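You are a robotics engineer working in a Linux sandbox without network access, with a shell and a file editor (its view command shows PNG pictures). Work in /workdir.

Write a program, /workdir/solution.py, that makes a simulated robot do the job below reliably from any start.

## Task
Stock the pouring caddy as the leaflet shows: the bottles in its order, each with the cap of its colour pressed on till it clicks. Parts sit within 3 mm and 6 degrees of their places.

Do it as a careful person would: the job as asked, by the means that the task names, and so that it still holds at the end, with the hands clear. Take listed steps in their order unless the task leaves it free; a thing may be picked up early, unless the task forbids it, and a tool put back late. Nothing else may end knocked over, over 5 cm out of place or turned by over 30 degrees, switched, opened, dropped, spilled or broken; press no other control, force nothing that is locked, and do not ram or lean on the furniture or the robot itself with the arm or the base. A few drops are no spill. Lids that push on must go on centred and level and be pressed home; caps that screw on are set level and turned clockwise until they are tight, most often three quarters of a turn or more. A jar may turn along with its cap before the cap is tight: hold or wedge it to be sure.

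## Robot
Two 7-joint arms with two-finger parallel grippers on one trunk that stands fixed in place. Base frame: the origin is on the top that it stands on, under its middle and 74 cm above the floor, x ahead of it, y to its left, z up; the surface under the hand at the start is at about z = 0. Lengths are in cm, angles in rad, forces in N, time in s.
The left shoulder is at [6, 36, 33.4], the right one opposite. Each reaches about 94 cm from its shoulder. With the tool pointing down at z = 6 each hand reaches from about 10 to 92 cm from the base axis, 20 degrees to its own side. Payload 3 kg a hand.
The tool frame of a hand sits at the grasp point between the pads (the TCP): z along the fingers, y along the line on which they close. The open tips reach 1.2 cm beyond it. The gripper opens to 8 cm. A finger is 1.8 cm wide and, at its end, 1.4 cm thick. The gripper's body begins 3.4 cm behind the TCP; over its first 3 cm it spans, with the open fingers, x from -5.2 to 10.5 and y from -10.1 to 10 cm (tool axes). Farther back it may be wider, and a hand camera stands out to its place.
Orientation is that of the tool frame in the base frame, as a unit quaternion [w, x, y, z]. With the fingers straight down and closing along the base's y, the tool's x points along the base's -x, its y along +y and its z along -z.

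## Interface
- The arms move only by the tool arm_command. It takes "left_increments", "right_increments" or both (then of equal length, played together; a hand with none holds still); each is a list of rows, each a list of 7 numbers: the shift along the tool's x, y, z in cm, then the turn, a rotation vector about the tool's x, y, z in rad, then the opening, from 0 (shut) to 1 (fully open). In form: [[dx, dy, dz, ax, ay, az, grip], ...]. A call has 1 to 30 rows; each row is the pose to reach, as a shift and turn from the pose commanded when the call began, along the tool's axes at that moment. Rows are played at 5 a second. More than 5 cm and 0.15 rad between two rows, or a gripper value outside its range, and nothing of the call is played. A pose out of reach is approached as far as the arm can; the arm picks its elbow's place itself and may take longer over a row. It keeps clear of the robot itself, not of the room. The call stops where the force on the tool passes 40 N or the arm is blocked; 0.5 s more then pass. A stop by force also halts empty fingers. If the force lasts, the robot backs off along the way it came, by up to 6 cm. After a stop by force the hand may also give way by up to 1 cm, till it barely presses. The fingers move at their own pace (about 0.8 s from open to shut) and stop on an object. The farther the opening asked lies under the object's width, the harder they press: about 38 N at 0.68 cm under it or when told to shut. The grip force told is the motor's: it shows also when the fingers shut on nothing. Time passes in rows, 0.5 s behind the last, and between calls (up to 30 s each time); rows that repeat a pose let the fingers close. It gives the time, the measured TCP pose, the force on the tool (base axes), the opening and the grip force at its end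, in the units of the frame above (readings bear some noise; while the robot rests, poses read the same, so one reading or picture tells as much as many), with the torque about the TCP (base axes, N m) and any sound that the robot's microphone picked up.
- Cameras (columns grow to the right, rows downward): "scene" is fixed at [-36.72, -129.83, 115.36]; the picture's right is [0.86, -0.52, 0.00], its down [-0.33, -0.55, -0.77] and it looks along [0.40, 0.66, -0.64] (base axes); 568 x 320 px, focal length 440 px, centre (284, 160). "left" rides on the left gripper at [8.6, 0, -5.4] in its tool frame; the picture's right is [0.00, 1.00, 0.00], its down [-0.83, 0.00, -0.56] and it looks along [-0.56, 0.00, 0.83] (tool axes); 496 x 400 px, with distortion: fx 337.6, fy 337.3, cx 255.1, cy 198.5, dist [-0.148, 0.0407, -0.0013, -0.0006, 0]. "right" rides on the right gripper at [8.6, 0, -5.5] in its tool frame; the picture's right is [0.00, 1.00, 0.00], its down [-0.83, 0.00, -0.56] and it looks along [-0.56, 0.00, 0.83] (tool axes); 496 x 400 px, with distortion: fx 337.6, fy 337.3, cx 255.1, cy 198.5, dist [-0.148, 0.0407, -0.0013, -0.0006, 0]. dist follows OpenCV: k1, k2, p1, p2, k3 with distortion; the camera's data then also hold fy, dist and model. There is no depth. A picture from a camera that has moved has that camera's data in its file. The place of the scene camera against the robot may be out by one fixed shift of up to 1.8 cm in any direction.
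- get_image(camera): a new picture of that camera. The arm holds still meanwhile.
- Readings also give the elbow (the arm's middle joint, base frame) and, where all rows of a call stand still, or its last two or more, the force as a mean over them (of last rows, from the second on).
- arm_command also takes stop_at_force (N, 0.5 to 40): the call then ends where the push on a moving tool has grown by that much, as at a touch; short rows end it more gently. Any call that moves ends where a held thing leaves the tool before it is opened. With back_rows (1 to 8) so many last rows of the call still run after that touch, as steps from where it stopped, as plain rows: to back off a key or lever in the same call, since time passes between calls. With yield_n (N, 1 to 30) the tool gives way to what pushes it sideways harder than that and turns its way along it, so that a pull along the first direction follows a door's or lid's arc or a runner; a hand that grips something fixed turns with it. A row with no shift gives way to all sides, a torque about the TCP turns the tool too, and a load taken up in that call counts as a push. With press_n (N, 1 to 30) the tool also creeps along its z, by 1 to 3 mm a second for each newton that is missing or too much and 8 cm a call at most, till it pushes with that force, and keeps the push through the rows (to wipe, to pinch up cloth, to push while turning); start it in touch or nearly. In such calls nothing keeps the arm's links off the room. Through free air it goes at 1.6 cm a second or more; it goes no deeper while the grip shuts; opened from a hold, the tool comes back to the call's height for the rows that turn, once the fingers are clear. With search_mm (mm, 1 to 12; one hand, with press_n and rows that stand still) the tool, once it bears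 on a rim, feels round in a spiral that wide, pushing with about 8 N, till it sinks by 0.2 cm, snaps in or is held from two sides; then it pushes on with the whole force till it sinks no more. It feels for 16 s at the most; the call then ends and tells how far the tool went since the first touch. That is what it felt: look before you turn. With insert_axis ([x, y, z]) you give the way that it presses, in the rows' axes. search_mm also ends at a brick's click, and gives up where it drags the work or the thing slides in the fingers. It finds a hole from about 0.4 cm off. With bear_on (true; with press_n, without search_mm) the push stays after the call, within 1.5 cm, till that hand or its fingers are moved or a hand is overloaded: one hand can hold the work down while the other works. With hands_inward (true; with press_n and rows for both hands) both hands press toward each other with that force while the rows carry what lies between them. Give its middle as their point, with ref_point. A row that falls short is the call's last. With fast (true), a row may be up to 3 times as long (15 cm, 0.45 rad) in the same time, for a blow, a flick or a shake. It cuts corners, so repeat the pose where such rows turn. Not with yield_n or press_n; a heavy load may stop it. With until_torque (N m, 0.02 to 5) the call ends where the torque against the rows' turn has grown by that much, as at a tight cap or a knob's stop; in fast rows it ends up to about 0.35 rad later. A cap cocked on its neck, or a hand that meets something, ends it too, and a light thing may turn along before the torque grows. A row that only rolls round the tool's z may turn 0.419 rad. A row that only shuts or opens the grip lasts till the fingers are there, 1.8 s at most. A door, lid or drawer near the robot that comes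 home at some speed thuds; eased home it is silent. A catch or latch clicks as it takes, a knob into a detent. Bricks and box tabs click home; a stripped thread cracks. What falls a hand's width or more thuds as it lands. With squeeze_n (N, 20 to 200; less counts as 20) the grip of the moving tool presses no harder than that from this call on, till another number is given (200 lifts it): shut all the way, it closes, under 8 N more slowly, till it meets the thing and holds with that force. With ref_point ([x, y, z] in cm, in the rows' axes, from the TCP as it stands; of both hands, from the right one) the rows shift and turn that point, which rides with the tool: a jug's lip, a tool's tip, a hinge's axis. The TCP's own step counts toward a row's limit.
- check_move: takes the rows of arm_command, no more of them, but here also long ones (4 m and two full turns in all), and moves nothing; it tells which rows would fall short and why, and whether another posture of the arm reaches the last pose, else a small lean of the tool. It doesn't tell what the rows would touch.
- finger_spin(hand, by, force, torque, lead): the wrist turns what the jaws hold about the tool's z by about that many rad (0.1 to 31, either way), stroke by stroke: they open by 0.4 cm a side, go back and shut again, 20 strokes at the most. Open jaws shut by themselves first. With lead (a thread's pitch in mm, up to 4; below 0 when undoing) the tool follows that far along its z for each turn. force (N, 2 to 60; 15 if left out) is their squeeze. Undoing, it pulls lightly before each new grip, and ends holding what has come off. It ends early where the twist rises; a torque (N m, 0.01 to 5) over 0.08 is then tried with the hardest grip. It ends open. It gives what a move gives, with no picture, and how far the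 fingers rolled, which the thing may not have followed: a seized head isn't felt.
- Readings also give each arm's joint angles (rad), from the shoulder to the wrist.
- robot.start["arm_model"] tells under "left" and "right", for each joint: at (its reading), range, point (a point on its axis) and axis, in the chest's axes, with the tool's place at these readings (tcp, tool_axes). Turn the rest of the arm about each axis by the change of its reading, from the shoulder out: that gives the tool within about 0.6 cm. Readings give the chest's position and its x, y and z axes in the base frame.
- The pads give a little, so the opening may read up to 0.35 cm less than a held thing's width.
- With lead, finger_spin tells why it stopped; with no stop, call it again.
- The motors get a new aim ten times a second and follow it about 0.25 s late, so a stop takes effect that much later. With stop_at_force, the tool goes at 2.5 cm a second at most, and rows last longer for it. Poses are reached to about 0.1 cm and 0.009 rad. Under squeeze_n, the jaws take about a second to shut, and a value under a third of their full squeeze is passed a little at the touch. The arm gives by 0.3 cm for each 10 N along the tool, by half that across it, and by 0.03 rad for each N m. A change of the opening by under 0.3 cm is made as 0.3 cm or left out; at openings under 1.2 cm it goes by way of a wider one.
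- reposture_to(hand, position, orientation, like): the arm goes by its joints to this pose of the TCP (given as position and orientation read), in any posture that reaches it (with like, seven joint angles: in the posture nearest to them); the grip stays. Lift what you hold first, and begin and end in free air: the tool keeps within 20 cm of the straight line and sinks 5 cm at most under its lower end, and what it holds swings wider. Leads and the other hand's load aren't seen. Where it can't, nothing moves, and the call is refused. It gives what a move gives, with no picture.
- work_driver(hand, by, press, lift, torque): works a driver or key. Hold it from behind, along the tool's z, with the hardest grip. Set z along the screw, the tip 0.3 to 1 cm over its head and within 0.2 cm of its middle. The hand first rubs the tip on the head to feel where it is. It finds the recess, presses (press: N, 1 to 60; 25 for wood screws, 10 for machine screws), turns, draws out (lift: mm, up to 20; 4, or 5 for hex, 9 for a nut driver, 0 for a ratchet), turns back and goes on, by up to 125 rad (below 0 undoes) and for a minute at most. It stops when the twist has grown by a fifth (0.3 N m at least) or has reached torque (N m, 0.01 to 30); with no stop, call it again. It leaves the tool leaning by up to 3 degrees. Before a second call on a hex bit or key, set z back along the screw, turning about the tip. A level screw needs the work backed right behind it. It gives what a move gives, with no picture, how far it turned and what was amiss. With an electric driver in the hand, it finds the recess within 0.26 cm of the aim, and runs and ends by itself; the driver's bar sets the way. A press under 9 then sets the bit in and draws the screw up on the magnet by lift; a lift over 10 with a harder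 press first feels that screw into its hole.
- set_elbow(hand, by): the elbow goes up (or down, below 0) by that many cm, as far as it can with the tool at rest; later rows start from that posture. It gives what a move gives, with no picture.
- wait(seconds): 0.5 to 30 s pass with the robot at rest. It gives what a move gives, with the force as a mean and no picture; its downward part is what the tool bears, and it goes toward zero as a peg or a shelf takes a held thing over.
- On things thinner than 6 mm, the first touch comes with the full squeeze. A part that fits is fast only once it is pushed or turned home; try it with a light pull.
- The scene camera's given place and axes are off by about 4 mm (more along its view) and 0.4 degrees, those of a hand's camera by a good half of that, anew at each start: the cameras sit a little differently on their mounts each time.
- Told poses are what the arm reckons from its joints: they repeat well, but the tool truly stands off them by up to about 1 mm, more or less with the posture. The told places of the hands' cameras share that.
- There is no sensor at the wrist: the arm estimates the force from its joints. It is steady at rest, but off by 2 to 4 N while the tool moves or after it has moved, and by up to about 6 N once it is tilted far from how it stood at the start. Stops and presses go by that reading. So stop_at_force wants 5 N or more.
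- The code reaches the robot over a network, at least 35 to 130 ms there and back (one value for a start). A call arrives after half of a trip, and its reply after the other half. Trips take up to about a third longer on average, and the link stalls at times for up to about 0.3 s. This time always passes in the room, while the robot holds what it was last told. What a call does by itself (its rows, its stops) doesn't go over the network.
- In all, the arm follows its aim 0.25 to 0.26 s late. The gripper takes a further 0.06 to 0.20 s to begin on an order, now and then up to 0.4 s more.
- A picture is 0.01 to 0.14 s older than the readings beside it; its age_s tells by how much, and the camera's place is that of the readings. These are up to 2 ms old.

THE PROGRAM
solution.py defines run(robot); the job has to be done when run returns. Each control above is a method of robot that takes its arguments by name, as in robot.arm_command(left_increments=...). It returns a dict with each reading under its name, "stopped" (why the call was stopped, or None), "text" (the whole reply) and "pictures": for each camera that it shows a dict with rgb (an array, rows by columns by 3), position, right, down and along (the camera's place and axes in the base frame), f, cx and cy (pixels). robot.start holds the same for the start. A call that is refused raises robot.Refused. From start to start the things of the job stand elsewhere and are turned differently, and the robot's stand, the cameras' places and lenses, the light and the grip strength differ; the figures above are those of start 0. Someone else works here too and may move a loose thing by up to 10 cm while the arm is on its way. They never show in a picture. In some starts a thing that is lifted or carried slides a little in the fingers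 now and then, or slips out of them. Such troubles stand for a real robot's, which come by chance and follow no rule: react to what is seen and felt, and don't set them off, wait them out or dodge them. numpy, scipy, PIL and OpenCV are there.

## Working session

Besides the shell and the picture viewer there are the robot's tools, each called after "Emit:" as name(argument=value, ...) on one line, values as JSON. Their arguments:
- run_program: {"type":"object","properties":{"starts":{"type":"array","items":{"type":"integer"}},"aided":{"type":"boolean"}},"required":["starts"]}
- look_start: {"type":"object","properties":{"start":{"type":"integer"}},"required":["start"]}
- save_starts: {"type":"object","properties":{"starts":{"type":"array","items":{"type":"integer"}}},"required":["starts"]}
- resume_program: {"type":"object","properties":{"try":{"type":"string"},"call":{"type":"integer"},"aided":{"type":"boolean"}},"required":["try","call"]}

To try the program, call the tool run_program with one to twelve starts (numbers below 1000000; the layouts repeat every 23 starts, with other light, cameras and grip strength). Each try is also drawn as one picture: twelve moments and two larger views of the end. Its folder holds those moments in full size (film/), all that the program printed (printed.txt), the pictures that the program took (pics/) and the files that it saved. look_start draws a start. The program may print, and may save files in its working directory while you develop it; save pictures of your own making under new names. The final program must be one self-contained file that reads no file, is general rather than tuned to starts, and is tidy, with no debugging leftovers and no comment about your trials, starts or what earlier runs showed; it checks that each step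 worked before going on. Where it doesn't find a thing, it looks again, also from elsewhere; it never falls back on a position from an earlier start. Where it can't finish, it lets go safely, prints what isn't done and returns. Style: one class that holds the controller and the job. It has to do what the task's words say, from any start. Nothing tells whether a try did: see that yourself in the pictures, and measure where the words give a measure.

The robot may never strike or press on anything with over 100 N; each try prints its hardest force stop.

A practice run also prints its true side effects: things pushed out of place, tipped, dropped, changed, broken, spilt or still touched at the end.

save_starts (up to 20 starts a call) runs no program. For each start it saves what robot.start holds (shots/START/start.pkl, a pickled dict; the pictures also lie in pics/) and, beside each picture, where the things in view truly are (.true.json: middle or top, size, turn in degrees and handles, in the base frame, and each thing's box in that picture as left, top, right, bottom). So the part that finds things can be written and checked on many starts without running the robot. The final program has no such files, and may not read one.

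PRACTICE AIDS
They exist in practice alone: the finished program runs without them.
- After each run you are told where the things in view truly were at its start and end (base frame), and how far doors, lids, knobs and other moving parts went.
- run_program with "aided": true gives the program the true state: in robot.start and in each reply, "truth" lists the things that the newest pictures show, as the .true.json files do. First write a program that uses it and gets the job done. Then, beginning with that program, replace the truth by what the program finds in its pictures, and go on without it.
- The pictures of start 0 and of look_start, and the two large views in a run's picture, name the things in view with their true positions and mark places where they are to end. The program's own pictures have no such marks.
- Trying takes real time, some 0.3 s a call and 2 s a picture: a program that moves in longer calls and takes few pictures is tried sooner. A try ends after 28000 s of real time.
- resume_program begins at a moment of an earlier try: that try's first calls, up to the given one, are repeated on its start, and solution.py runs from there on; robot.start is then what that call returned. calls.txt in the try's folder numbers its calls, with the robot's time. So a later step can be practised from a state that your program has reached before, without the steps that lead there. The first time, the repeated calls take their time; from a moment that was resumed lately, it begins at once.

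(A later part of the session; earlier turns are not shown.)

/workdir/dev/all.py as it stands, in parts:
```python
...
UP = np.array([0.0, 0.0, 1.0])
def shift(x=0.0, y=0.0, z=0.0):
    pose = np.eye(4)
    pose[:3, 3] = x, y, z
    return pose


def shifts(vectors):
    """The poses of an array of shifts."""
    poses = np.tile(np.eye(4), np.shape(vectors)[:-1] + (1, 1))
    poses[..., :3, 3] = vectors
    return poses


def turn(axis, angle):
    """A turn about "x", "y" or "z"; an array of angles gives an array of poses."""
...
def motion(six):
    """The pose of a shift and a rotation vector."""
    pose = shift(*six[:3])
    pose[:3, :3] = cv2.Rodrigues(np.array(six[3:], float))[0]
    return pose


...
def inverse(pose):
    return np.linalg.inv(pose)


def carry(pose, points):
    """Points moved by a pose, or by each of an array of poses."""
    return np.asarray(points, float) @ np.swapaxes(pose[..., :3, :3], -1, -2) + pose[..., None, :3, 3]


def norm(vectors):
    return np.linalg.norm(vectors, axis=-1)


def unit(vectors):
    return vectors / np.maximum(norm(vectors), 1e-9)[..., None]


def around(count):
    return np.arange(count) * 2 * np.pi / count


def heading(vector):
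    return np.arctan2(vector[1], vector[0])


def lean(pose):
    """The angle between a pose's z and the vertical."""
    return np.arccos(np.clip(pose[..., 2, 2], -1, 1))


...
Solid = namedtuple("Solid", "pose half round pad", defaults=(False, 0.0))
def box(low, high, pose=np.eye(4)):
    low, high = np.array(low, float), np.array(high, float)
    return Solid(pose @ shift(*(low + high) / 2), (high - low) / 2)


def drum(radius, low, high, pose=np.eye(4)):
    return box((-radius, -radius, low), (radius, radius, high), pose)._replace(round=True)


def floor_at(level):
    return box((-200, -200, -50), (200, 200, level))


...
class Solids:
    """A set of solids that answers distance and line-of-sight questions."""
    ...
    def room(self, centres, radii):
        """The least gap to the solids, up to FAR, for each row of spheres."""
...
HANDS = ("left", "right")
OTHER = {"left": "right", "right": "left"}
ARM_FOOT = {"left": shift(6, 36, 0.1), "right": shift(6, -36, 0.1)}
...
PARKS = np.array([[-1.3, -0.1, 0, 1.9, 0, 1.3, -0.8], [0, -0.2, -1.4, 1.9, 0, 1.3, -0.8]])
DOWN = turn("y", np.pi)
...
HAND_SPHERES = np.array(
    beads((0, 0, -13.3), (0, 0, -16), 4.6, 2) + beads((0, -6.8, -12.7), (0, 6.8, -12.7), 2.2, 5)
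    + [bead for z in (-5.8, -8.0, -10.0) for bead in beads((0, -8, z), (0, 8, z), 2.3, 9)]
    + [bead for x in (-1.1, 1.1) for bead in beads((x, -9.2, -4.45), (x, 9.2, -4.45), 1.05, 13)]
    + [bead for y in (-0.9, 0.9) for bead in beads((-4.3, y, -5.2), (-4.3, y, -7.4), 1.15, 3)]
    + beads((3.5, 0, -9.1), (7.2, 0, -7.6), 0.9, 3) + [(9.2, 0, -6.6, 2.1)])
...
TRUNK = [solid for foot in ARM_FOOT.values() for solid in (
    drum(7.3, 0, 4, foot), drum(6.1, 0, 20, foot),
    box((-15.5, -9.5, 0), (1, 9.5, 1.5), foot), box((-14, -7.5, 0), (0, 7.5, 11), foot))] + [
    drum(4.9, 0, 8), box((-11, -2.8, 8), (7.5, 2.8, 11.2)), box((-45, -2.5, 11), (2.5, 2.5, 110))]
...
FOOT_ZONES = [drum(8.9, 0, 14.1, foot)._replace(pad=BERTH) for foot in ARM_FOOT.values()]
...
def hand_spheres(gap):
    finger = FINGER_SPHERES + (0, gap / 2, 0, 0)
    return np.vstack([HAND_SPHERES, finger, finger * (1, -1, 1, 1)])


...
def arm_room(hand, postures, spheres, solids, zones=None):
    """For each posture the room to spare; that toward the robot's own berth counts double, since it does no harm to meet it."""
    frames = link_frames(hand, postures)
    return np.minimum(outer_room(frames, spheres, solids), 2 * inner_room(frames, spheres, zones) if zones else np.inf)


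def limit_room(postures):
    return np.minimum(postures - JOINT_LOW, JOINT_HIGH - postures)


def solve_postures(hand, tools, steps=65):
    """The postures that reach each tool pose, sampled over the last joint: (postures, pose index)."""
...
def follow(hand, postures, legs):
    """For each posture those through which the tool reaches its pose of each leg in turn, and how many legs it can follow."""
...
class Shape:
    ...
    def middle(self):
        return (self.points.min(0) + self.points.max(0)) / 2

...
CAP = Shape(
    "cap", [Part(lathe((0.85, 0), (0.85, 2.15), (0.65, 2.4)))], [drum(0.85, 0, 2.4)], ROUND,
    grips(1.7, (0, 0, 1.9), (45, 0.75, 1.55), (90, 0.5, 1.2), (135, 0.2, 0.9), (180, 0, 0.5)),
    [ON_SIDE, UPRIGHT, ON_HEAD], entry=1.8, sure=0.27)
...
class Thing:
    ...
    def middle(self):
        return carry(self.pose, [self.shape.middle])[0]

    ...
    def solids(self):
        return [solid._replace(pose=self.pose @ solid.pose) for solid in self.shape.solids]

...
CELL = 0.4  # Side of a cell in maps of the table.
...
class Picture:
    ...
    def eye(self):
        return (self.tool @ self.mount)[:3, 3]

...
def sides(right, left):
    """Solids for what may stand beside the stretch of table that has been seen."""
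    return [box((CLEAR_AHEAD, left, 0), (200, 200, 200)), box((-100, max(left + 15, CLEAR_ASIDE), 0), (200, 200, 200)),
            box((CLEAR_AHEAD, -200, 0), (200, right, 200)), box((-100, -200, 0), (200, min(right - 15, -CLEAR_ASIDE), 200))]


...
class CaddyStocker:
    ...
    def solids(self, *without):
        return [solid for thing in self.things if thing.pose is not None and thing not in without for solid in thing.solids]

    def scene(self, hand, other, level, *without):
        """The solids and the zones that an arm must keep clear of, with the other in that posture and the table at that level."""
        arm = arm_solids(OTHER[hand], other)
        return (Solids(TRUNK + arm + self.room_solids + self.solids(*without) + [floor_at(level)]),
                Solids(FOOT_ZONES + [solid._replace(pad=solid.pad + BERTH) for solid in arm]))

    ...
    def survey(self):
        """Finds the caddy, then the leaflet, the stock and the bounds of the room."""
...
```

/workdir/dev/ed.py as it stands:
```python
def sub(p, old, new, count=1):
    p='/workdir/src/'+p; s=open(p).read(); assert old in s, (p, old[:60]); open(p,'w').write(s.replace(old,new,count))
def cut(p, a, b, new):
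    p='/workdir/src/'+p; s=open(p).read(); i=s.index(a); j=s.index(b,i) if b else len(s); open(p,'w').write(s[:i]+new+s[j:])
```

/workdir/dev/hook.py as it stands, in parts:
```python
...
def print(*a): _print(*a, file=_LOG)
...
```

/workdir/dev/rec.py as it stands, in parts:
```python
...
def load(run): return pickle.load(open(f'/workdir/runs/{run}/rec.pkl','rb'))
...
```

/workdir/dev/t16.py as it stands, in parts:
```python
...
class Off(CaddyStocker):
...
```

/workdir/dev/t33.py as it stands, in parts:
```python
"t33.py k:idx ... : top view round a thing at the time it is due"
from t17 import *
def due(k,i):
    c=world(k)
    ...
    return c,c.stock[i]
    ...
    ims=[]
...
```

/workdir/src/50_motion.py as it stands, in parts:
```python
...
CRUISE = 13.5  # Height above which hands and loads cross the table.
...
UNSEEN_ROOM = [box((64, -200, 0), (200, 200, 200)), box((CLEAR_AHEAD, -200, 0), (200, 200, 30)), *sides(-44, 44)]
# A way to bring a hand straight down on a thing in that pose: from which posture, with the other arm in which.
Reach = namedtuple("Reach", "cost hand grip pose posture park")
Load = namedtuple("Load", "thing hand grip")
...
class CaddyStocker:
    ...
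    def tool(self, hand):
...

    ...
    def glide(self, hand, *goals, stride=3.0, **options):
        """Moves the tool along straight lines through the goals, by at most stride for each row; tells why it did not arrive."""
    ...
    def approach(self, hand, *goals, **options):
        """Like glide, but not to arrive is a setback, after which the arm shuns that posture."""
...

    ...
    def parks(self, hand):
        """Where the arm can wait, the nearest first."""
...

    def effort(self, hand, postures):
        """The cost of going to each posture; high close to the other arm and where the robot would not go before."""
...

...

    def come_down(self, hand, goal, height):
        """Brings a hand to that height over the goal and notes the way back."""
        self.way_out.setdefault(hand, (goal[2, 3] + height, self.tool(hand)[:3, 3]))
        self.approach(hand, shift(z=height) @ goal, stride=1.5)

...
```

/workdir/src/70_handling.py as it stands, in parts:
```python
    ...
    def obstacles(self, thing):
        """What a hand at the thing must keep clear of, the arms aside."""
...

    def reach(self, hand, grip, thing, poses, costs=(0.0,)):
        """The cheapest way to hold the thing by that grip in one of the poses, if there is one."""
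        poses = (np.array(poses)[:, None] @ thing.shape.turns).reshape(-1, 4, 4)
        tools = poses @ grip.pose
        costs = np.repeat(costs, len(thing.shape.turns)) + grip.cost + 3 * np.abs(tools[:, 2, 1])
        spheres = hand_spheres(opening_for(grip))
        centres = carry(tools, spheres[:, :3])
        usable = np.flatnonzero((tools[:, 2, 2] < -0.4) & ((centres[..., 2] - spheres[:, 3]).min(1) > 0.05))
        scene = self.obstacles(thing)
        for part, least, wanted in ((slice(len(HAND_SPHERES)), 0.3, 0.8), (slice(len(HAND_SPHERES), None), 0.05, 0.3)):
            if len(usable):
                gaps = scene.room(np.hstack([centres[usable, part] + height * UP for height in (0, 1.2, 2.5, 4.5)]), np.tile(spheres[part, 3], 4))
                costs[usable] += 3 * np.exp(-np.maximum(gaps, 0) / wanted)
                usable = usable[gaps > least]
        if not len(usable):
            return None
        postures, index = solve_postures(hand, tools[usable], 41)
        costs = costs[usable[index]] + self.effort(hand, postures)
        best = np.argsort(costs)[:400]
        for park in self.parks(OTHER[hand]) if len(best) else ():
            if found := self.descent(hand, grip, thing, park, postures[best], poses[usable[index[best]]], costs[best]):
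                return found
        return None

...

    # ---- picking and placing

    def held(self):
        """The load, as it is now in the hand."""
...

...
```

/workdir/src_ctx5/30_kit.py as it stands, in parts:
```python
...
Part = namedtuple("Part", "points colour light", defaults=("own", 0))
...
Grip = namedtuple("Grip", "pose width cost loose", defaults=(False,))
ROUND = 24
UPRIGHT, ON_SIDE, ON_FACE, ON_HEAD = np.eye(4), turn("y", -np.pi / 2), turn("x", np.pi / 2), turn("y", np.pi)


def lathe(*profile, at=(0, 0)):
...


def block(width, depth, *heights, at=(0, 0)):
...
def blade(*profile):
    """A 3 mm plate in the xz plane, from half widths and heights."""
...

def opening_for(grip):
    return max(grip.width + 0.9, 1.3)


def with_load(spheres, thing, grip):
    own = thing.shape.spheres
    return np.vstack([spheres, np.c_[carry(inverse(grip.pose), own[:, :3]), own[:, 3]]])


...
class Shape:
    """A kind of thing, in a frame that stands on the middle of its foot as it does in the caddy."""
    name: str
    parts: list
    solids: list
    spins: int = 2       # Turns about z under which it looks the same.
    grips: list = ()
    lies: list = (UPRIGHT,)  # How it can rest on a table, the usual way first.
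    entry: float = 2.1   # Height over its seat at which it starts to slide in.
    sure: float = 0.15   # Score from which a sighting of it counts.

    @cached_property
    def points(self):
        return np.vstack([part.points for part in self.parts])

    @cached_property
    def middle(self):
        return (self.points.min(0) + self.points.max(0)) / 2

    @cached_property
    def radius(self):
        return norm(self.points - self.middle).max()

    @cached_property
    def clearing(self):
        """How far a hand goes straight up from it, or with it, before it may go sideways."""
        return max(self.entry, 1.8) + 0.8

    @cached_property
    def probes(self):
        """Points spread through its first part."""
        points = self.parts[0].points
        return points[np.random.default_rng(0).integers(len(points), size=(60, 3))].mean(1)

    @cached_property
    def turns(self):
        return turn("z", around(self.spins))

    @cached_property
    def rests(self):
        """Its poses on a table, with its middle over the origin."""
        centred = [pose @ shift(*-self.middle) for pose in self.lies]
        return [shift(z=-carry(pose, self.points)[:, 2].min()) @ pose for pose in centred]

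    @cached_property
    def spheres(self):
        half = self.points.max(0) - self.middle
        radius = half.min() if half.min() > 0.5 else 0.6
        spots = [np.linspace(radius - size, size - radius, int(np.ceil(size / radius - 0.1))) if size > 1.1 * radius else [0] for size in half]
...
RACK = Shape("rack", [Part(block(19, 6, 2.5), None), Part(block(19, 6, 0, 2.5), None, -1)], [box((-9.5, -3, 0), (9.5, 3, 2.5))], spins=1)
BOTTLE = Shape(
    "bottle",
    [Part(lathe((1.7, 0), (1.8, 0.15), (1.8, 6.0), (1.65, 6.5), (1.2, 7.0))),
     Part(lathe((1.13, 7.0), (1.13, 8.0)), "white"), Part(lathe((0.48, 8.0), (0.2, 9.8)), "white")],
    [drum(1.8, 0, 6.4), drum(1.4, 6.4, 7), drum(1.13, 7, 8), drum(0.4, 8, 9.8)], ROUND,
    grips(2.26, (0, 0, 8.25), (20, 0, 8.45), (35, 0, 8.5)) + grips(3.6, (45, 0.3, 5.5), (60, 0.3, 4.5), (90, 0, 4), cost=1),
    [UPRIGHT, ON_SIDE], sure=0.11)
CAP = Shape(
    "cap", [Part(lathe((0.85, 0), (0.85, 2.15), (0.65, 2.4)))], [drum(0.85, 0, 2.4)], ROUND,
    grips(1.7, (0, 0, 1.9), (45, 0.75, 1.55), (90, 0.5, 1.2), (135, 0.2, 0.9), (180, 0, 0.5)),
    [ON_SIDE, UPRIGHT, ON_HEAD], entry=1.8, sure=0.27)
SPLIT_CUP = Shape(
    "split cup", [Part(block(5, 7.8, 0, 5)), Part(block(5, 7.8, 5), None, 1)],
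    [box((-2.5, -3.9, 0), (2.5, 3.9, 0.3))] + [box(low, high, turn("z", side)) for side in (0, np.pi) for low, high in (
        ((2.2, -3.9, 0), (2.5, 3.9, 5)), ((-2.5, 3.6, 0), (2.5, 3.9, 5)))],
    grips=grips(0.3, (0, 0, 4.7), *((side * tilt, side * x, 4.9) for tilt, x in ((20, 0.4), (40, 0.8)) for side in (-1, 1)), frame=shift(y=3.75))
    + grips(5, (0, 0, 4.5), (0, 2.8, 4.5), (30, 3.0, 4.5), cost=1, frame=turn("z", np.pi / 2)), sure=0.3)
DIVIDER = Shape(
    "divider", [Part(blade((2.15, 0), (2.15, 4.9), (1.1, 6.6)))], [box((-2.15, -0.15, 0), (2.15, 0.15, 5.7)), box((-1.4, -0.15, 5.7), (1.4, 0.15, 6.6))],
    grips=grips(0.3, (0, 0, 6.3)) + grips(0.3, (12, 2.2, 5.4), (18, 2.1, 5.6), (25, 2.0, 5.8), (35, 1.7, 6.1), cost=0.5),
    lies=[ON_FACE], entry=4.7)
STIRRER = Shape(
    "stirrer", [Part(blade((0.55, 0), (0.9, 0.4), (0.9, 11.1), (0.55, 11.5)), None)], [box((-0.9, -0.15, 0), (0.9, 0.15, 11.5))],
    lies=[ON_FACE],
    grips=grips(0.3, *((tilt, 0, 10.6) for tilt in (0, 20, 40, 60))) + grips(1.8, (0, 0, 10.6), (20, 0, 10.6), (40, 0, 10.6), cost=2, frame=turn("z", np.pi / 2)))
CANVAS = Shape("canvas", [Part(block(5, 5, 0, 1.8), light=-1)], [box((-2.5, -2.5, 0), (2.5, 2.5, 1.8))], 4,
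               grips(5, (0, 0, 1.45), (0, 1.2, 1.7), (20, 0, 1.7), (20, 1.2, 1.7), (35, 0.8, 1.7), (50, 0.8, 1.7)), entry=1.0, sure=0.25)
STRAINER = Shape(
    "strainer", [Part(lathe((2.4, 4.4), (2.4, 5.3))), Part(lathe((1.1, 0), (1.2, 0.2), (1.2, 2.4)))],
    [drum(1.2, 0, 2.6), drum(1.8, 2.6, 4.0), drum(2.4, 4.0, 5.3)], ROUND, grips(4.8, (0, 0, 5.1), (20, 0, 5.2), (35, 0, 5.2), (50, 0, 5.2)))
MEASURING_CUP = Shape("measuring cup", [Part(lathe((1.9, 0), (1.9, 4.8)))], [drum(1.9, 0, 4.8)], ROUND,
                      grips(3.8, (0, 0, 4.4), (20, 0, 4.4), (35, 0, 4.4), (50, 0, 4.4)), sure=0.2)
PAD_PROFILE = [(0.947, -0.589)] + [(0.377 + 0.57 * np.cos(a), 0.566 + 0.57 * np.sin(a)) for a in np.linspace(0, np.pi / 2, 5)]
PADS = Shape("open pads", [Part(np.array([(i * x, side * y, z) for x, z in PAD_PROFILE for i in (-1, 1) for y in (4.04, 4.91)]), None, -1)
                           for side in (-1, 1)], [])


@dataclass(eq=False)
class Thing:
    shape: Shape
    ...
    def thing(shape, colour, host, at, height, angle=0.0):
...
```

View /workdir/pics/m.png

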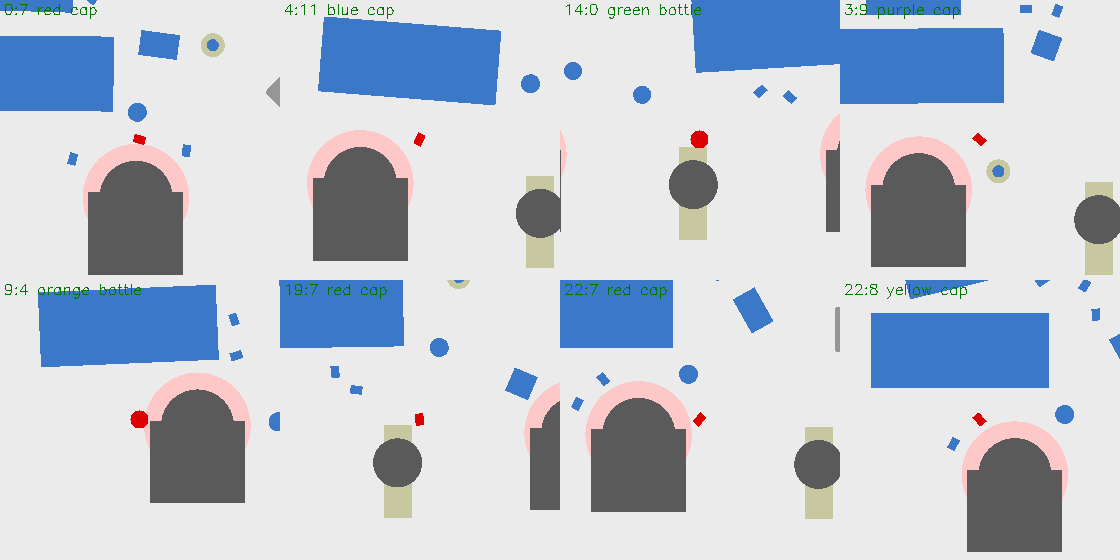

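```bash
cd /workdir/dev; export OMP_NUM_THREADS=1 OPENBLAS_NUM_THREADS=1; cat > t34.py <<'EOF'
from t33 import *
rng=np.random.default_rng(0)
for a in sys.argv[1:]:
    k,i=map(int,a.split(':')); c,t=due(k,i); N=6000
    if t.shape is CAP:
        y,ti,o,ro=rng.uniform((0,-1.05,-.6,-.01),(6.283,1.05,.6,.01),(N,4)).T; z=np.full(N,1.45); gap=3.5
    else:
        y,ti,o,z=rng.uniform((0,-1.4,-.5,2),(6.283,1.4,.5,6),(N,4)).T; gap=4.5; z[::2]=8.4
    tools=shifts(np.c_[np.tile(t.middle[:2],(N,1)),z])@turn('z',y)@shifts(np.c_[o,0*o,0*o])@turn('y',ti)@DOWN
    sp=hand_spheres(gap); g=np.minimum(Solids(TRUNK+FOOT_ZONES+c.room_solids+c.solids(t)+[floor_at(0)]).room(carry(tools,sp[:,:3]),sp[:,3])+.1,Solids(t.solids).room(carry(tools,HAND_SPHERES[:,:3]),HAND_SPHERES[:,3]))
    ok=np.flatnonzero(g>.1)[:500]; print(a,t,'hand-free',(g>.1).sum())
    for h in HANDS:
        Q,ix=solve_postures(h,tools[ok],25)
        if not len(Q): continue
        for pn,park in enumerate(PARKS):
            sc=c.scene(h,park,-1,t); r=np.concatenate([arm_room(h,q,sp[:7],*sc) for q in np.array_split(Q,len(Q)//500+1)]); j=np.flatnonzero(r>.2)
            if len(j):
                b=j[np.argmax(np.minimum(r[j],2)+limit_room(Q[j]).min(1).clip(0,.3)*3)]; u=ok[ix[b]]
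                print('   ',h,pn,len(set(ix[j])),'best',r[b].round(1),'leanto',round(np.degrees(heading(-tools[u,:3,2]))),'tilt',round(np.degrees(ti[u])),'z',z[u].round(1),'tilts',np.percentile(np.abs(np.degrees(ti[ok[ix[j]]])),[0,50]).round(),Q[b])
EOF
python3 t34.py 0:7 4:11 14:0 3:9 9:4 19:7 22:7 22:8
```

```text
0:7 red cap hand-free 0
4:11 blue cap hand-free 103
    left 0 96 best 2.5 leanto -55 tilt -16 z 1.4 tilts [ 9. 16.] [ 1.2   0.49 -0.43  2.74 -2.53 -0.27 -0.79]
    left 1 96 best 2.5 leanto -55 tilt -16 z 1.4 tilts [ 9. 16.] [ 1.2   0.49 -0.43  2.74 -2.53 -0.27 -0.79]
    right 0 103 best 3.4 leanto -89 tilt -10 z 1.4 tilts [ 9. 26.] [ 1.13  0.7   0.25  2.06 -0.45  0.25  0.15]
    right 1 103 best 3.4 leanto -89 tilt -10 z 1.4 tilts [ 9. 26.] [ 1.13  0.7   0.25  2.06 -0.45  0.25  0.15]
14:0 green bottle hand-free 405
    left 0 382 best 4.2 leanto -9 tilt -37 z 6.0 tilts [ 0. 46.] [-0.27  1.25  1.19  2.54 -0.95  0.9  -1.49]
    left 1 382 best 4.2 leanto -9 tilt -37 z 6.0 tilts [ 0. 46.] [-0.27  1.25  1.19  2.54 -0.95  0.9  -1.49]
    right 0 383 best 4.2 leanto -9 tilt -37 z 6.0 tilts [ 0. 48.] [ 0.5   0.28  0.76  2.72  0.98  0.55 -2.65]
    right 1 383 best 4.2 leanto -9 tilt -37 z 6.0 tilts [ 0. 48.] [ 0.5   0.28  0.76  2.72  0.98  0.55 -2.65]
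3:9 purple cap hand-free 50
    left 0 50 best 2.6 leanto -36 tilt -15 z 1.4 tilts [ 1. 12.] [ 0.94  0.47 -0.3   2.72 -2.56 -0.26 -0.55]
    left 1 50 best 2.6 leanto -36 tilt -15 z 1.4 tilts [ 1. 12.] [ 0.94  0.47 -0.3   2.72 -2.56 -0.26 -0.55]
    right 0 50 best 4.2 leanto -39 tilt -23 z 1.4 tilts [ 1. 15.] [ 1.06  0.71  0.32  2.04  0.58  0.3  -1.72]
    right 1 50 best 4.2 leanto -39 tilt -23 z 1.4 tilts [ 1. 15.] [ 1.06  0.71  0.32  2.04  0.58  0.3  -1.72]
9:4 orange bottle hand-free 43
    left 0 38 best 4.2 leanto 81 tilt 68 z 8.4 tilts [40. 60.] [ 0.11  1.03 -1.13  2.72  0.73  1.66 -0.79]
    left 1 38 best 4.2 leanto 81 tilt 68 z 8.4 tilts [40. 60.] [ 0.11  1.03 -1.13  2.72  0.73  1.66 -0.79]
19:7 red cap hand-free 169
    left 0 161 best 3.5 leanto 21 tilt 38 z 1.4 tilts [18. 42.] [ 0.13  0.88  0.89  2.65 -0.31  0.09  1.55]
    left 1 161 best 3.5 leanto 21 tilt 38 z 1.4 tilts [18. 42.] [ 0.13  0.88  0.89  2.65 -0.31  0.09  1.55]
    right 0 161 best 3.0 leanto 21 tilt 38 z 1.4 tilts [18. 44.] [ 1.44  0.38 -0.13  2.6   0.85  0.79  0.15]
    right 1 161 best 3.0 leanto 21 tilt 38 z 1.4 tilts [18. 44.] [ 1.44  0.38 -0.13  2.6   0.85  0.79  0.15]
22:7 red cap hand-free 2
    right 0 2 best 2.1 leanto -76 tilt -30 z 1.4 tilts [30. 30.] [ 0.35  1.24  1.    2.05 -1.99  0.5   0.85]
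    right 1 2 best 2.1 leanto -76 tilt -30 z 1.4 tilts [30. 30.] [ 0.35  1.24  1.    2.05 -1.99  0.5   0.85]
22:8 yellow cap hand-free 1
    left 0 1 best 3.6 leanto 73 tilt -30 z 1.4 tilts [30. 30.] [-0.68  0.66 -0.38  2.67 -2.39 -0.51 -0.55]
    left 1 1 best 3.6 leanto 73 tilt -30 z 1.4 tilts [30. 30.] [-0.68  0.66 -0.38  2.67 -2.39 -0.51 -0.55]
```

```bash
cd /workdir/dev && python3 - <<'EOF'
from ed import *
K='30_kit.py'
sub(K,'''def opening_for(grip):''','''def all_round(width, *spots, frame=UPRIGHT):
    """Grips on each of the spots (x, z), tilted from above to below."""
    return grips(width, *((tilt, x, z) for tilt in range(0, 181, 15) for x, z in spots), cost=2, frame=frame)


def opening_for(grip):''')
sub(K,'''UPRIGHT, ON_SIDE, ON_FACE, ON_HEAD = np.eye(4), turn("y", -np.pi / 2), turn("x", np.pi / 2), turn("y", np.pi)''',
'''UPRIGHT, ON_SIDE, ON_FACE, ON_HEAD = np.eye(4), turn("y", -np.pi / 2), turn("x", np.pi / 2), turn("y", np.pi)
ACROSS = turn("z", np.pi / 2)''')
sub(K,'''    sure: float = 0.15   # Score from which a sighting of it counts.
''','''    sure: float = 0.15   # Score from which a sighting of it counts.
    spares: list = ()    # More grips, for when it has fallen over or is hemmed in.
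    squeeze: int = 200
    corner: tuple = ()   # For sharp edges: x and y of the corner that goes in first, negated for a socket,
    cant: float = 0.5    # and how much lower than the far side that corner is held.
''')
sub(K,'''    @cached_property
    def rests(self):''','''    @cached_property
    def spare_grips(self):
        """The spares in which the open hand is clear of the thing."""
        hands = [hand_spheres(opening_for(grip)) for grip in self.spares]
        return [grip for grip, hand in zip(self.spares, hands) if Solids(self.solids).room(carry(grip.pose[None], hand[:, :3]), hand[:, 3]) > 0.2]

    @cached_property
    def ways_in(self):
        """For each corner that can lead: that corner, and the poses over the rim that edge it in.

        They are: canted above the opening, the corner dipped into it, the corner pressed against
        the opening's sides, upright, and centred.
        """
        ways = []
        for spin, side in itertools.product(self.turns[::max(self.spins // 12, 1)], (1, -1)):
            half = np.array([side * self.corner[0], self.corner[1], 0])
            corner, slope, outward = carry(spin, [half * np.sign(self.corner[0]), np.divide(
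                self.cant / 2 * np.sign(self.corner[0]), half, out=np.zeros(3), where=half != 0), np.sign(half)])
            canted = shift(*corner) @ motion(np.r_[0, 0, 0, np.cross(UP, slope)]) @ shift(*-corner)
            steps = shifts([out * outward + height * UP for out, height in ((-0.25, 0.3), (-0.25, -0.3), (0.15, -0.3), (0.15, -0.55), (0, -0.75))])
            ways.append((corner, steps @ ([canted] * 3 + [UPRIGHT] * 2)))
        return ways

    @cached_property
    def rests(self):''')
sub(K,'''        return [shift(z=-carry(pose, self.points)[:, 2].min()) @ pose for pose in centred]
''','''        return [shift(z=-carry(pose, self.points)[:, 2].min()) @ pose for pose in centred]

    def best_rest(self, grip):
        """The index of the first rest in which a hand with that grip is clear of the table."""
        return next((index for index, rest in enumerate(self.rests) if is_over_table(rest @ self.turns @ grip.pose, grip).any()), len(self.rests))
''')
sub(K,'''def with_load(''','''def is_over_table(tools, grip):
    """In which of the tool poses the hand points downward and is clear of the table."""
    spheres = hand_spheres(opening_for(grip))
    return (tools[:, 2, 2] < -0.4) & ((carry(tools, spheres[:, :3])[..., 2] - spheres[:, 3]).min(1) > 0.05)


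def with_load(''')
cut(K,'BOTTLE = Shape(','PAD_PROFILE =','''BOTTLE = Shape(
    "bottle",
    [Part(lathe((1.7, 0), (1.8, 0.15), (1.8, 6.0), (1.65, 6.5), (1.2, 7.0))),
     Part(lathe((1.13, 7.0), (1.13, 8.0)), "white"), Part(lathe((0.48, 8.0), (0.2, 9.8)), "white")],
    [drum(1.8, 0, 6.4), drum(1.4, 6.4, 7), drum(1.13, 7, 8), drum(0.4, 8, 9.8)], ROUND,
    grips(2.26, (0, 0, 8.25), (20, 0.2, 8.45), (35, 0.4, 8.5)) + grips(3.6, (45, 0.3, 5.5), cost=1), [UPRIGHT, ON_SIDE], sure=0.11,
    spares=grips(2.26, (50, 0.4, 8.4), (63, 0.4, 8.3), cost=2) + all_round(3.6, (0.3, 1.5), (0.3, 3.5), (0.3, 5.5)), squeeze=20)
CAP = Shape(
    "cap", [Part(lathe((0.85, 0), (0.85, 2.15), (0.65, 2.4)))], [drum(0.85, 0, 2.4)], ROUND,
    grips(1.7, (0, 0, 1.9), (45, 0.75, 1.55), (90, 0.5, 1.2), (135, 0.2, 0.9), (180, 0, 0.5)),
    [ON_SIDE, UPRIGHT, ON_HEAD], entry=1.8, sure=0.27)
SPLIT_CUP = Shape(
    "split cup", [Part(block(5, 7.8, 0, 5)), Part(block(5, 7.8, 5), None, 1)],
    [box((-2.5, -3.9, 0), (2.5, 3.9, 0.3))] + [box(low, high, turn("z", side)) for side in (0, np.pi) for low, high in (
        ((2.2, -3.9, 0), (2.5, 3.9, 5)), ((-2.5, 3.6, 0), (2.5, 3.9, 5)))],
    grips=grips(0.3, (0, 0, 4.7), *((side * tilt, side * x, 4.9) for tilt, x in ((20, 0.4), (40, 0.8)) for side in (-1, 1)), frame=shift(y=3.75)),
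    lies=[UPRIGHT, ON_SIDE, ON_FACE, ON_HEAD], sure=0.3, corner=(2.5, 3.9),
    spares=all_round(5, (0, 0.5), (0, 4.5), (2.9, 0.6), (2.9, 4.4), frame=ACROSS))
DIVIDER = Shape(
    "divider", [Part(blade((2.15, 0), (2.15, 4.9), (1.1, 6.6)))], [box((-2.15, -0.15, 0), (2.15, 0.15, 5.7)), box((-1.4, -0.15, 5.7), (1.4, 0.15, 6.6))],
    grips=grips(0.3, (0, 0, 6.3)) + grips(0.3, (12, 2.2, 5.4), (18, 2.1, 5.6), (25, 2.0, 5.8), (35, 1.7, 6.1), cost=0.5),
    lies=[ON_FACE], entry=4.7, corner=(2.15, 0), spares=all_round(4.3, (1.2, 4.9), frame=ACROSS))
STIRRER = Shape(
    "stirrer", [Part(block(1.8, 0.3, 0, 11.5), None)], [box((-0.9, -0.15, 0), (0.9, 0.15, 11.5))],
    grips=grips(0.3, *((tilt, 0, 10.6) for tilt in (0, 20, 40, 60))) + grips(1.8, (0, 0, 10.6), (20, 0, 10.6), (40, 0, 10.6), cost=2, frame=ACROSS),
    lies=[ON_FACE], corner=(0.9, 0), spares=all_round(1.8, (1.2, 10.6), (1.2, 6.5), (1.2, 0.9), frame=ACROSS))
CANVAS = Shape(
    "canvas", [Part(block(5, 5, 0, 1.8), light=-1)], [box((-2.5, -2.5, 0), (2.5, 2.5, 1.8))], 4,
    grips(5, (0, 0, 1.45), (0, 1.2, 1.7), (20, 0, 1.7), (20, 1.2, 1.7), (35, 0.8, 1.7), (50, 0.8, 1.7)), [UPRIGHT, ON_SIDE, ON_HEAD],
    entry=1.0, sure=0.25, corner=(-1.65, -1.65), cant=0.45, spares=all_round(5, (0, 0.3), (2.1, 0.3), (2.1, 1.5)), squeeze=30)
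STRAINER = Shape(
    "strainer", [Part(lathe((2.4, 4.4), (2.4, 5.3))), Part(lathe((1.1, 0), (1.2, 0.2), (1.2, 2.4)))],
    [drum(1.2, 0, 2.6), drum(1.8, 2.6, 4.0), drum(2.4, 4.0, 5.3)], ROUND, grips(4.8, (0, 0, 5.1), (20, 0, 5.2), (35, 0, 5.2), (50, 0, 5.2)),
    [UPRIGHT, turn("y", -1.29), ON_HEAD], spares=all_round(4.8, (0.2, 4.85)) + all_round(2.4, (0.2, 0.6)), squeeze=20)
MEASURING_CUP = Shape(
    "measuring cup", [Part(lathe((1.9, 0), (1.9, 4.8)))], [drum(1.9, 0, 4.8)], ROUND,
    grips(3.8, (0, 0, 4.4), (20, 0, 4.4), (35, 0, 4.4), (50, 0, 4.4)), [UPRIGHT, ON_SIDE, ON_HEAD],
    sure=0.2, corner=(1.9, 0), cant=0.7, spares=all_round(3.8, (0.3, 0.4), (0.3, 2.4), (0.3, 4.4)), squeeze=20)
''')
M='50_motion.py'
sub(M,'''# A way to bring a hand straight down on a thing in that pose: from which posture, with the other arm in which.
Reach = namedtuple("Reach", "cost hand grip pose posture park")''','''# A way to bring a hand down on a thing in that pose: from which posture, with the other arm in which,
# and the direction from which it makes the last stretch.
Reach = namedtuple("Reach", "cost hand grip pose posture park lift")''')
cut(M,'    def come_down(',None,'''    def come_down(self, hand, goal, lift, distance):
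        """Brings a hand to that distance from the goal, in the direction of lift, and notes the way back."""
        hover = shift(*distance * lift) @ goal
        self.way_out.setdefault(hand, (lift, hover[2, 3], self.tool(hand)[:3, 3]))
        self.approach(hand, hover, stride=1.5)

    def rise(self, hand):
        """Takes a hand back the way it came down."""
        if hand in self.way_out:
            (lift, level, start), tool = self.way_out.pop(hand), self.tool(hand)
            self.glide(hand, shift(*max(level - tool[2, 3], 0) * lift / lift[2]) @ tool, shift(*start - tool[:3, 3]) @ tool, stride=1.2)

''')
H='70_handling.py'
cut(H,'    def reach(self','    # ---- picking and placing','''    def reach(self, hand, grip, thing, poses, costs=(0.0,), head_on=False):
        """The cheapest way to hold the thing by that grip in one of the poses: from straight above, or head on along the fingers."""
        poses = (np.array(poses)[:, None] @ thing.shape.turns).reshape(-1, 4, 4)
        tools = poses @ grip.pose
        costs = np.repeat(costs, len(thing.shape.turns)) + grip.cost + 3 * np.abs(tools[:, 2, 1])
        lifts = -tools[:, :3, 2] if head_on else np.tile(UP, (len(tools), 1))
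        usable = np.flatnonzero(is_over_table(tools, grip))
        if not len(usable):
            return None
        spheres, scene = hand_spheres(opening_for(grip)), self.obstacles(thing)
        for part, least, wanted in ((spheres[:len(HAND_SPHERES)], 0.25, 0.8), (spheres[len(HAND_SPHERES):], 0.05, 0.3)):
            centres = np.hstack([carry(tools[usable], part[:, :3]) + run * lifts[usable, None] for run in np.linspace(0, thing.shape.clearing, 3)])
            gaps = scene.room(centres, np.tile(part[:, 3], 3))
            costs[usable] += 3 * np.exp(-np.maximum(gaps, 0) / wanted)
            usable = usable[gaps > least]
            if not len(usable):
                return None
        postures, index = solve_postures(hand, tools[usable], 41)
        costs = costs[usable[index]] + self.effort(hand, postures)
        best = np.argsort(costs)[:400]
        chosen = usable[index[best]]
        for park in self.parks(OTHER[hand]) if len(best) else ():
            if found := self.descent(hand, grip, thing, park, postures[best], poses[chosen], lifts[chosen], costs[best]):
                return found
        return None

    def descent(self, hand, grip, thing, park, postures, poses, lifts, costs):
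        """Of the postures that hold the thing in the poses, the cheapest to which the arm can come down."""
        scene, spheres = self.scene(hand, park, 0, thing), hand_spheres(opening_for(grip))
        gaps = arm_room(hand, postures, spheres[:7], *scene)
        if gaps.max() <= 0:
            return None
        postures, poses, lifts, costs = (values[gaps > 0] for values in (postures, poses, lifts, costs + 2 * np.exp(-np.maximum(gaps, 0) / 1.5)))
        loaded, tools = with_load(spheres, thing, grip), poses @ grip.pose
        full = CRUISE - (carry(tools[0], loaded[:, :3])[:, 2] - loaded[:, 3]).min()
        runs = np.linspace(0, max(full, 7), 13)[:, None, None]
        beyond = np.maximum(runs - thing.shape.clearing, 0)
        is_beyond = beyond.ravel() > 0
        outward = unit((tools - ARM_FOOT[hand])[:, :3, 3] * (1, 1, 0))
        for extra, slant in enumerate((0 * outward, -tools[:, :3, 2] * (1, 1, 0), outward, 2 * outward - 0.5 * UP, np.eye(3)[0] + 0 * outward)):
            paths, counts = follow(hand, postures, shifts((runs - beyond) * lifts + beyond * (UP + slant)) @ tools)
            totals, found = costs + 0.15 * (len(runs) - counts), []
            hopeful = [option for option in np.argsort(totals) if counts[option] > 4]
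            for option in hopeful[:8] + hopeful[8::6]:
                if found and totals[option] > min(found)[0]:
                    break
                path, steps = paths[option, :counts[option]], slice(counts[option])
                gaps = np.where(is_beyond[steps], arm_room(hand, path, loaded, *scene), arm_room(hand, path, spheres, *scene))
                to_thing = arm_room(hand, path, spheres, Solids(replace(thing, pose=poses[option]).solids))
                is_open = np.cumprod((gaps > np.linspace(-0.2, 0.8, 13)[steps]) & (to_thing > -0.1)) > 0
                tops = np.flatnonzero(is_open & is_beyond[steps] & (np.minimum(gaps, to_thing) > 1.5))
                if len(tops) and is_open[4]:
                    found.append((costs[option] + 0.15 * (len(runs) - 1 - tops[-1]), option, tops[-1]))
            if found:
                cost, option, top = min(found)
                return Reach(cost + min(extra, 1), hand, grip, poses[option], paths[option, top], park, lifts[option])
        return None

    def loose_grips(self, cap):
        """Ways to snatch a cap out of a corner, whichever way it lies: random tries, the roomiest of which are refined."""
        low, high = np.array([(0, -1.05, -0.9, 0.55), (2 * np.pi, 1.05, 0.9, 0.9)])
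        spheres, scene = hand_spheres(3.7), self.obstacles(cap)
        tries = self.rng.uniform(low, high, (1500, 4))
        for count in (60, 30, 0):
            yaws, tilts, offsets, heights = tries.T
            tools = shift(*cap.middle) @ turn("z", yaws) @ shifts(np.c_[offsets, 0 * offsets, heights]) @ turn("y", tilts) @ DOWN
            gaps = scene.room(carry(tools, spheres[:, :3]), spheres[:, 3])
            merits = np.minimum(gaps, 1.2) - 0.5 * offsets ** 2 - 0.5 * heights - 0.2 * np.abs(tilts)
            order = np.argsort(-merits + 9 * ~is_over_table(tools, Grip(None, 2.8, 0)))
            tries = np.clip(tries[order[:count]].repeat(15, 0) + self.rng.normal(size=(15 * count, 4)) * (0.1, 0.07, 0.15, 0.1), low, high)
        return [Grip(inverse(cap.pose) @ tool, 2.8, 5, True) for tool in tools[order[gaps[order] > 0.1][:150:6]]]

    def reach_thing(self, hand, grip, thing, pose):
        """Like reach, for taking the thing from where it rests."""
        return self.reach(hand, grip, thing, [pose], head_on=thing.base is None)

    def reach_seat(self, hand, grip, thing):
        """Like reach, for the thing's seat; what slides in far may be let go above it."""
        drops = np.arange(0, max(thing.shape.entry - 1.5, 0.1), 0.5)
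        return None if grip.loose else self.reach(hand, grip, thing, [shift(z=drop) @ thing.goal for drop in drops], drops)

    def free_places(self, thing, avoid=()):
        """Places on the table where the thing can be put down, the roomy ones near the caddy first."""
        clearance = CELL * ndimage.distance_transform_edt(np.pad(self.free, 1))[1:-1:10, 1:-1:10].ravel()
        places = self.grid[::10, ::10].reshape(-1, 3)
        around_it = Solids(self.solids(thing) + TRUNK + FOOT_ZONES + [drum(14, 0, 5, shift(*place)) for place in avoid])
        clearance = np.minimum(clearance, around_it.room(places[:, None] + UP, np.array([7.0])) + 7)
        order = np.argsort(0.5 * norm(places - self.caddy.middle) - 4 * clearance + np.abs(places[:, 0] - 35))
        chosen = []
        for place in places[order][clearance[order] > min(thing.shape.radius, 4) + 2]:
            if all(norm(place - other) > 9 for other in chosen):
                chosen.append(place)
        return chosen[:10]

    def reach_stopover(self, hand, grip, thing, avoid=()):
        """A way to put the thing down: best so that it can be seated from there, else as near to its usual rest as may be."""
        finishers, options = self.finishers(thing), []
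        rank = thing.shape.best_rest(grip)
        for place in self.free_places(thing, avoid):
            for rest in thing.shape.rests[rank:max(rank + 1, 2)]:
                for angle in around(1 if thing.shape.spins == ROUND and abs(rest[2, 2]) > 0.9 else 8):
                    pose = shift(*place) @ turn("z", angle) @ rest
                    if put := self.reach(hand, grip, thing, [pose]):
                        takes = filter(None, (self.reach(*finisher, thing, [pose], head_on=True) for finisher in finishers))
                        options.append(put._replace(cost=put.cost + min((take.cost for take in takes), default=20 + rest[2, 2] ** 2)))
            if len(options) > 2:
                break
        return min(options, key=lambda option: option.cost, default=None)

    def finishers(self, thing):
        """The hands and the usual grips with which the thing can be seated, if what it belongs in is ready."""
        if thing.host is not self.caddy and thing.host not in self.done:
            return []
        return [(hand, grip) for hand in HANDS for grip in thing.shape.grips if self.reach_seat(hand, grip, thing)]

    def plan_pick(self, thing, avoid=()):
        """The best way to take the thing: so that it can be seated at once, else, or to clear some places, for a stopover."""
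        picks = []
        for choice in (thing.shape.grips, thing.shape.spare_grips):
            direct = []
            for grip, hand in itertools.product(sorted(choice, key=lambda grip: grip.cost), HANDS):
                if direct and 2 * grip.cost + 2 > min(direct)[0]:
                    break
                if pick := self.reach_thing(hand, grip, thing, thing.pose):
                    picks.append(pick)
                    if put := not avoid and self.reach_seat(hand, grip, thing):
                        direct.append((pick.cost + put.cost, len(picks) - 1))
            if direct:
                return picks[min(direct)[1]]
            if any(pick.cost < 9 and not thing.shape.best_rest(pick.grip) for pick in picks):
                break
        else:
            if thing.shape is CAP:
                picks += filter(None, (self.reach_thing(hand, grip, thing, thing.pose) for grip in self.loose_grips(thing) for hand in HANDS))
        for pick in sorted(picks, key=lambda pick: pick.cost + 6 * thing.shape.best_rest(pick.grip))[:6]:
            if self.reach_stopover(pick.hand, pick.grip, thing, avoid):
                return pick
        return None

''')
sub(H,"return self.reach(hand, grip, thing, [pose], head_on=thing.base is None)","return self.reach(hand, grip, thing, [thing.pose], head_on=thing.base is None)")
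sub(H,"def reach_thing(self, hand, grip, thing, pose)","def reach_thing(self, hand, grip, thing)")
sub(H,"self.reach_thing(hand, grip, thing, thing.pose)","self.reach_thing(hand, grip, thing)",2)
EOF
cat > t17.py <<'EOF'
from t16 import *
def world(k):
    c=Off(survey(k)); W,room,c.grid,c.free=pickle.load(open(f'/workdir/dev/world{k}.pkl','rb')); c.room_solids=[Solid(*r) for r in room]+sides(-44,c.grid[...,1].max()-10)[1::2]
    for t,(p,b) in zip(c.things,W): t.pose=p; t.base=None if b is None else c.things[b]
    return c
def gname(t,g): return 'L' if g.loose else f"{np.degrees(lean(g.pose@DOWN)):.0f}{'ab'[int(g.pose[1,1]+g.pose[0,1]<0)]}"+'e'*(g.width!=t.shape.grips[0].width)
def solve(c,t):
    o=''
    for n in range(4):
        p=c.plan_pick(t)
        if not p: return o+'FAIL(%d fin)'%len(c.finishers(t))
        put=c.reach_seat(p.hand,p.grip,t); o+=f'{p.hand[0]}{gname(t,p.grip)}/{p.cost:.0f}'+'*'*int(p.park[0]==0 or bool(put and put.park[0]==0))
        if put: return o
        put=c.reach_stopover(p.hand,p.grip,t); t.pose=put.pose; o+='>'
    return o+'FAIL loop'
if __name__=='__main__':
  for k in map(int,sys.argv[1:]):
    c=world(k); out=[]; t00=time.time()
    for t in c.stock:
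        o=solve(c,t); costs=[int(x) for x in __import__('re').findall(r'/(\d+)',o)]
        t.pose=t.goal; t.base=t.host; c.done.add(t)
        if 'FAIL' in o or max(costs)>(9 if t.shape in (CAP,DIVIDER) else 7): out.append(f'{t.colour[:2]}{t.shape.name[:3]}:'+o)
    print(k,round(time.time()-t00),' '.join(out),flush=True)
EOF
export OMP_NUM_THREADS=1 OPENBLAS_NUM_THREADS=1; (timeout 570 python3 t17.py 0 4 14 22 2 6 8 10 12 18 20 > /tmp/a.txt 2>&1 & timeout 570 python3 t17.py 3 9 19 1 5 7 11 13 15 17 21 > /tmp/b.txt 2>&1; wait); sort -n /tmp/a.txt /tmp/b.txt
```

```text
0 26 recap:FAIL(8 fin) yecap:FAIL(8 fin)
1 16 
2 14 
3 26 rebot:r35b/8
4 19 
5 22 
6 15 
7 29 recap:r90b/6>r90b/5>r90b/5>r90b/5>FAIL loop pucap:r90b/6>r90b/5>r90b/5>r90b/5>FAIL loop
8 13 blbot:r35b/8
9 17 orbot:l45be/9
10 24 
11 20 
12 30 grcap:r90b/5>r90b/4>r90b/4>r90b/4>FAIL loop recap:rL/6>r90b/5>r90b/4>r90b/4>FAIL loop pucap:rL/6>r90b/5>r90b/4>r90b/4>FAIL loop
13 14 
14 24 
15 14 
17 27 
18 23 
19 17 
20 18 
21 21 
22 19 yecap:FAIL(6 fin)
```

```bash
cd /workdir/dev && python3 - <<'EOF'
from ed import *
H='70_handling.py'
sub(H,'''            if len(options) > 2:
                break
        return min(options, key=lambda option: option.cost, default=None)''','''            if sum(option.cost < 30 or rank or not finishers for option in options) > 2:
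                break
        return min(options, key=lambda option: option.cost, default=None)''')
sub(H,"default=20 + rest[2, 2] ** 2","default=30 + rest[2, 2] ** 2")
EOF
cat > t35.py <<'EOF'
from t33 import *
for a in sys.argv[1:]:
    k,i=map(int,a.split(':')); c,t=due(k,i); c.done=set(c.stock[:i]); G=c.loose_grips(t); sp=hand_spheres(3.7)
    T=np.array([t.pose@g.pose for g in G]).reshape(-1,4,4); print(a,len(G),c.obstacles(t).room(carry(T,sp[:,:3]),sp[:,3]) if len(G) else '',np.degrees(lean(T@DOWN)).round(),np.degrees([heading(-x[:3,2]) for x in T]).round())
    print([ (h[0],round(p.cost)) for g in G for h in HANDS if (p:=c.reach_thing(h,g,t))])
EOF
export OMP_NUM_THREADS=1 OPENBLAS_NUM_THREADS=1; python3 t17.py 7 12 & python3 t35.py 0:7 0:8 22:8 22:7; wait
```

```text
0:7 0  [] []
[]
0:8 25 [1.28 1.2  1.45 1.15 1.45 1.23 1.27 1.59 1.35 1.66 1.47 1.3  1.08 1.11 1.73 1.62 0.96 1.27 1.01 1.59 1.13 1.1  1.17 0.96 0.92] [31. 29. 32. 31. 32. 29. 30. 32. 30. 32. 30. 31. 33. 33. 32. 32. 28. 30. 26. 28. 30. 30. 55. 28. 29.] [-48. -56. -48. -58. -67. -67. -40. -56. -64. -60. -45. -72. -65. -66. -45. -52. -51. -71. -46. -50. -68. -59. -52. -41. -64.]
[('r', 7)]
22:8 13 [0.34 0.22 0.36 0.17 0.31 0.33 0.4  0.28 0.14 0.32 0.32 0.27 0.14] [31. 28. 29. 26. 29. 26. 31. 26. 27. 32. 36. 35. 35.] [71. 72. 71. 71. 73. 71. 75. 74. 74. 74. 73. 76. 70.]
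[('l', 14), ('l', 11), ('l', 11)]
22:7 25 [0.88 0.53 0.17 0.22 0.41 0.28 0.31 0.11 0.44 0.14 0.2  0.31 0.21 0.35 0.13 1.22 1.09 0.87 0.45 0.7  0.57 0.69 0.26 0.24 0.37] [54. 32. 31. 32. 33. 54. 54. 30. 53. 31. 31. 52. 31. 52. 51. 59. 56. 56. 35. 38. 33. 42. 35. 38. 35.] [ -80.  -93.  -83.  -96. -106.  -93. -101.  -95.  -91. -103. -111.  -77. -109.  -81.  -84.  -91.  -94.  -86.  -94.  -99.  -94. -101.  -93.  -98. -102.]
[('l', 8), ('r', 12), ('r', 12), ('r', 14), ('l', 9), ('r', 12), ('l', 9), ('r', 14), ('r', 13)]
7 24 
12 30 
```

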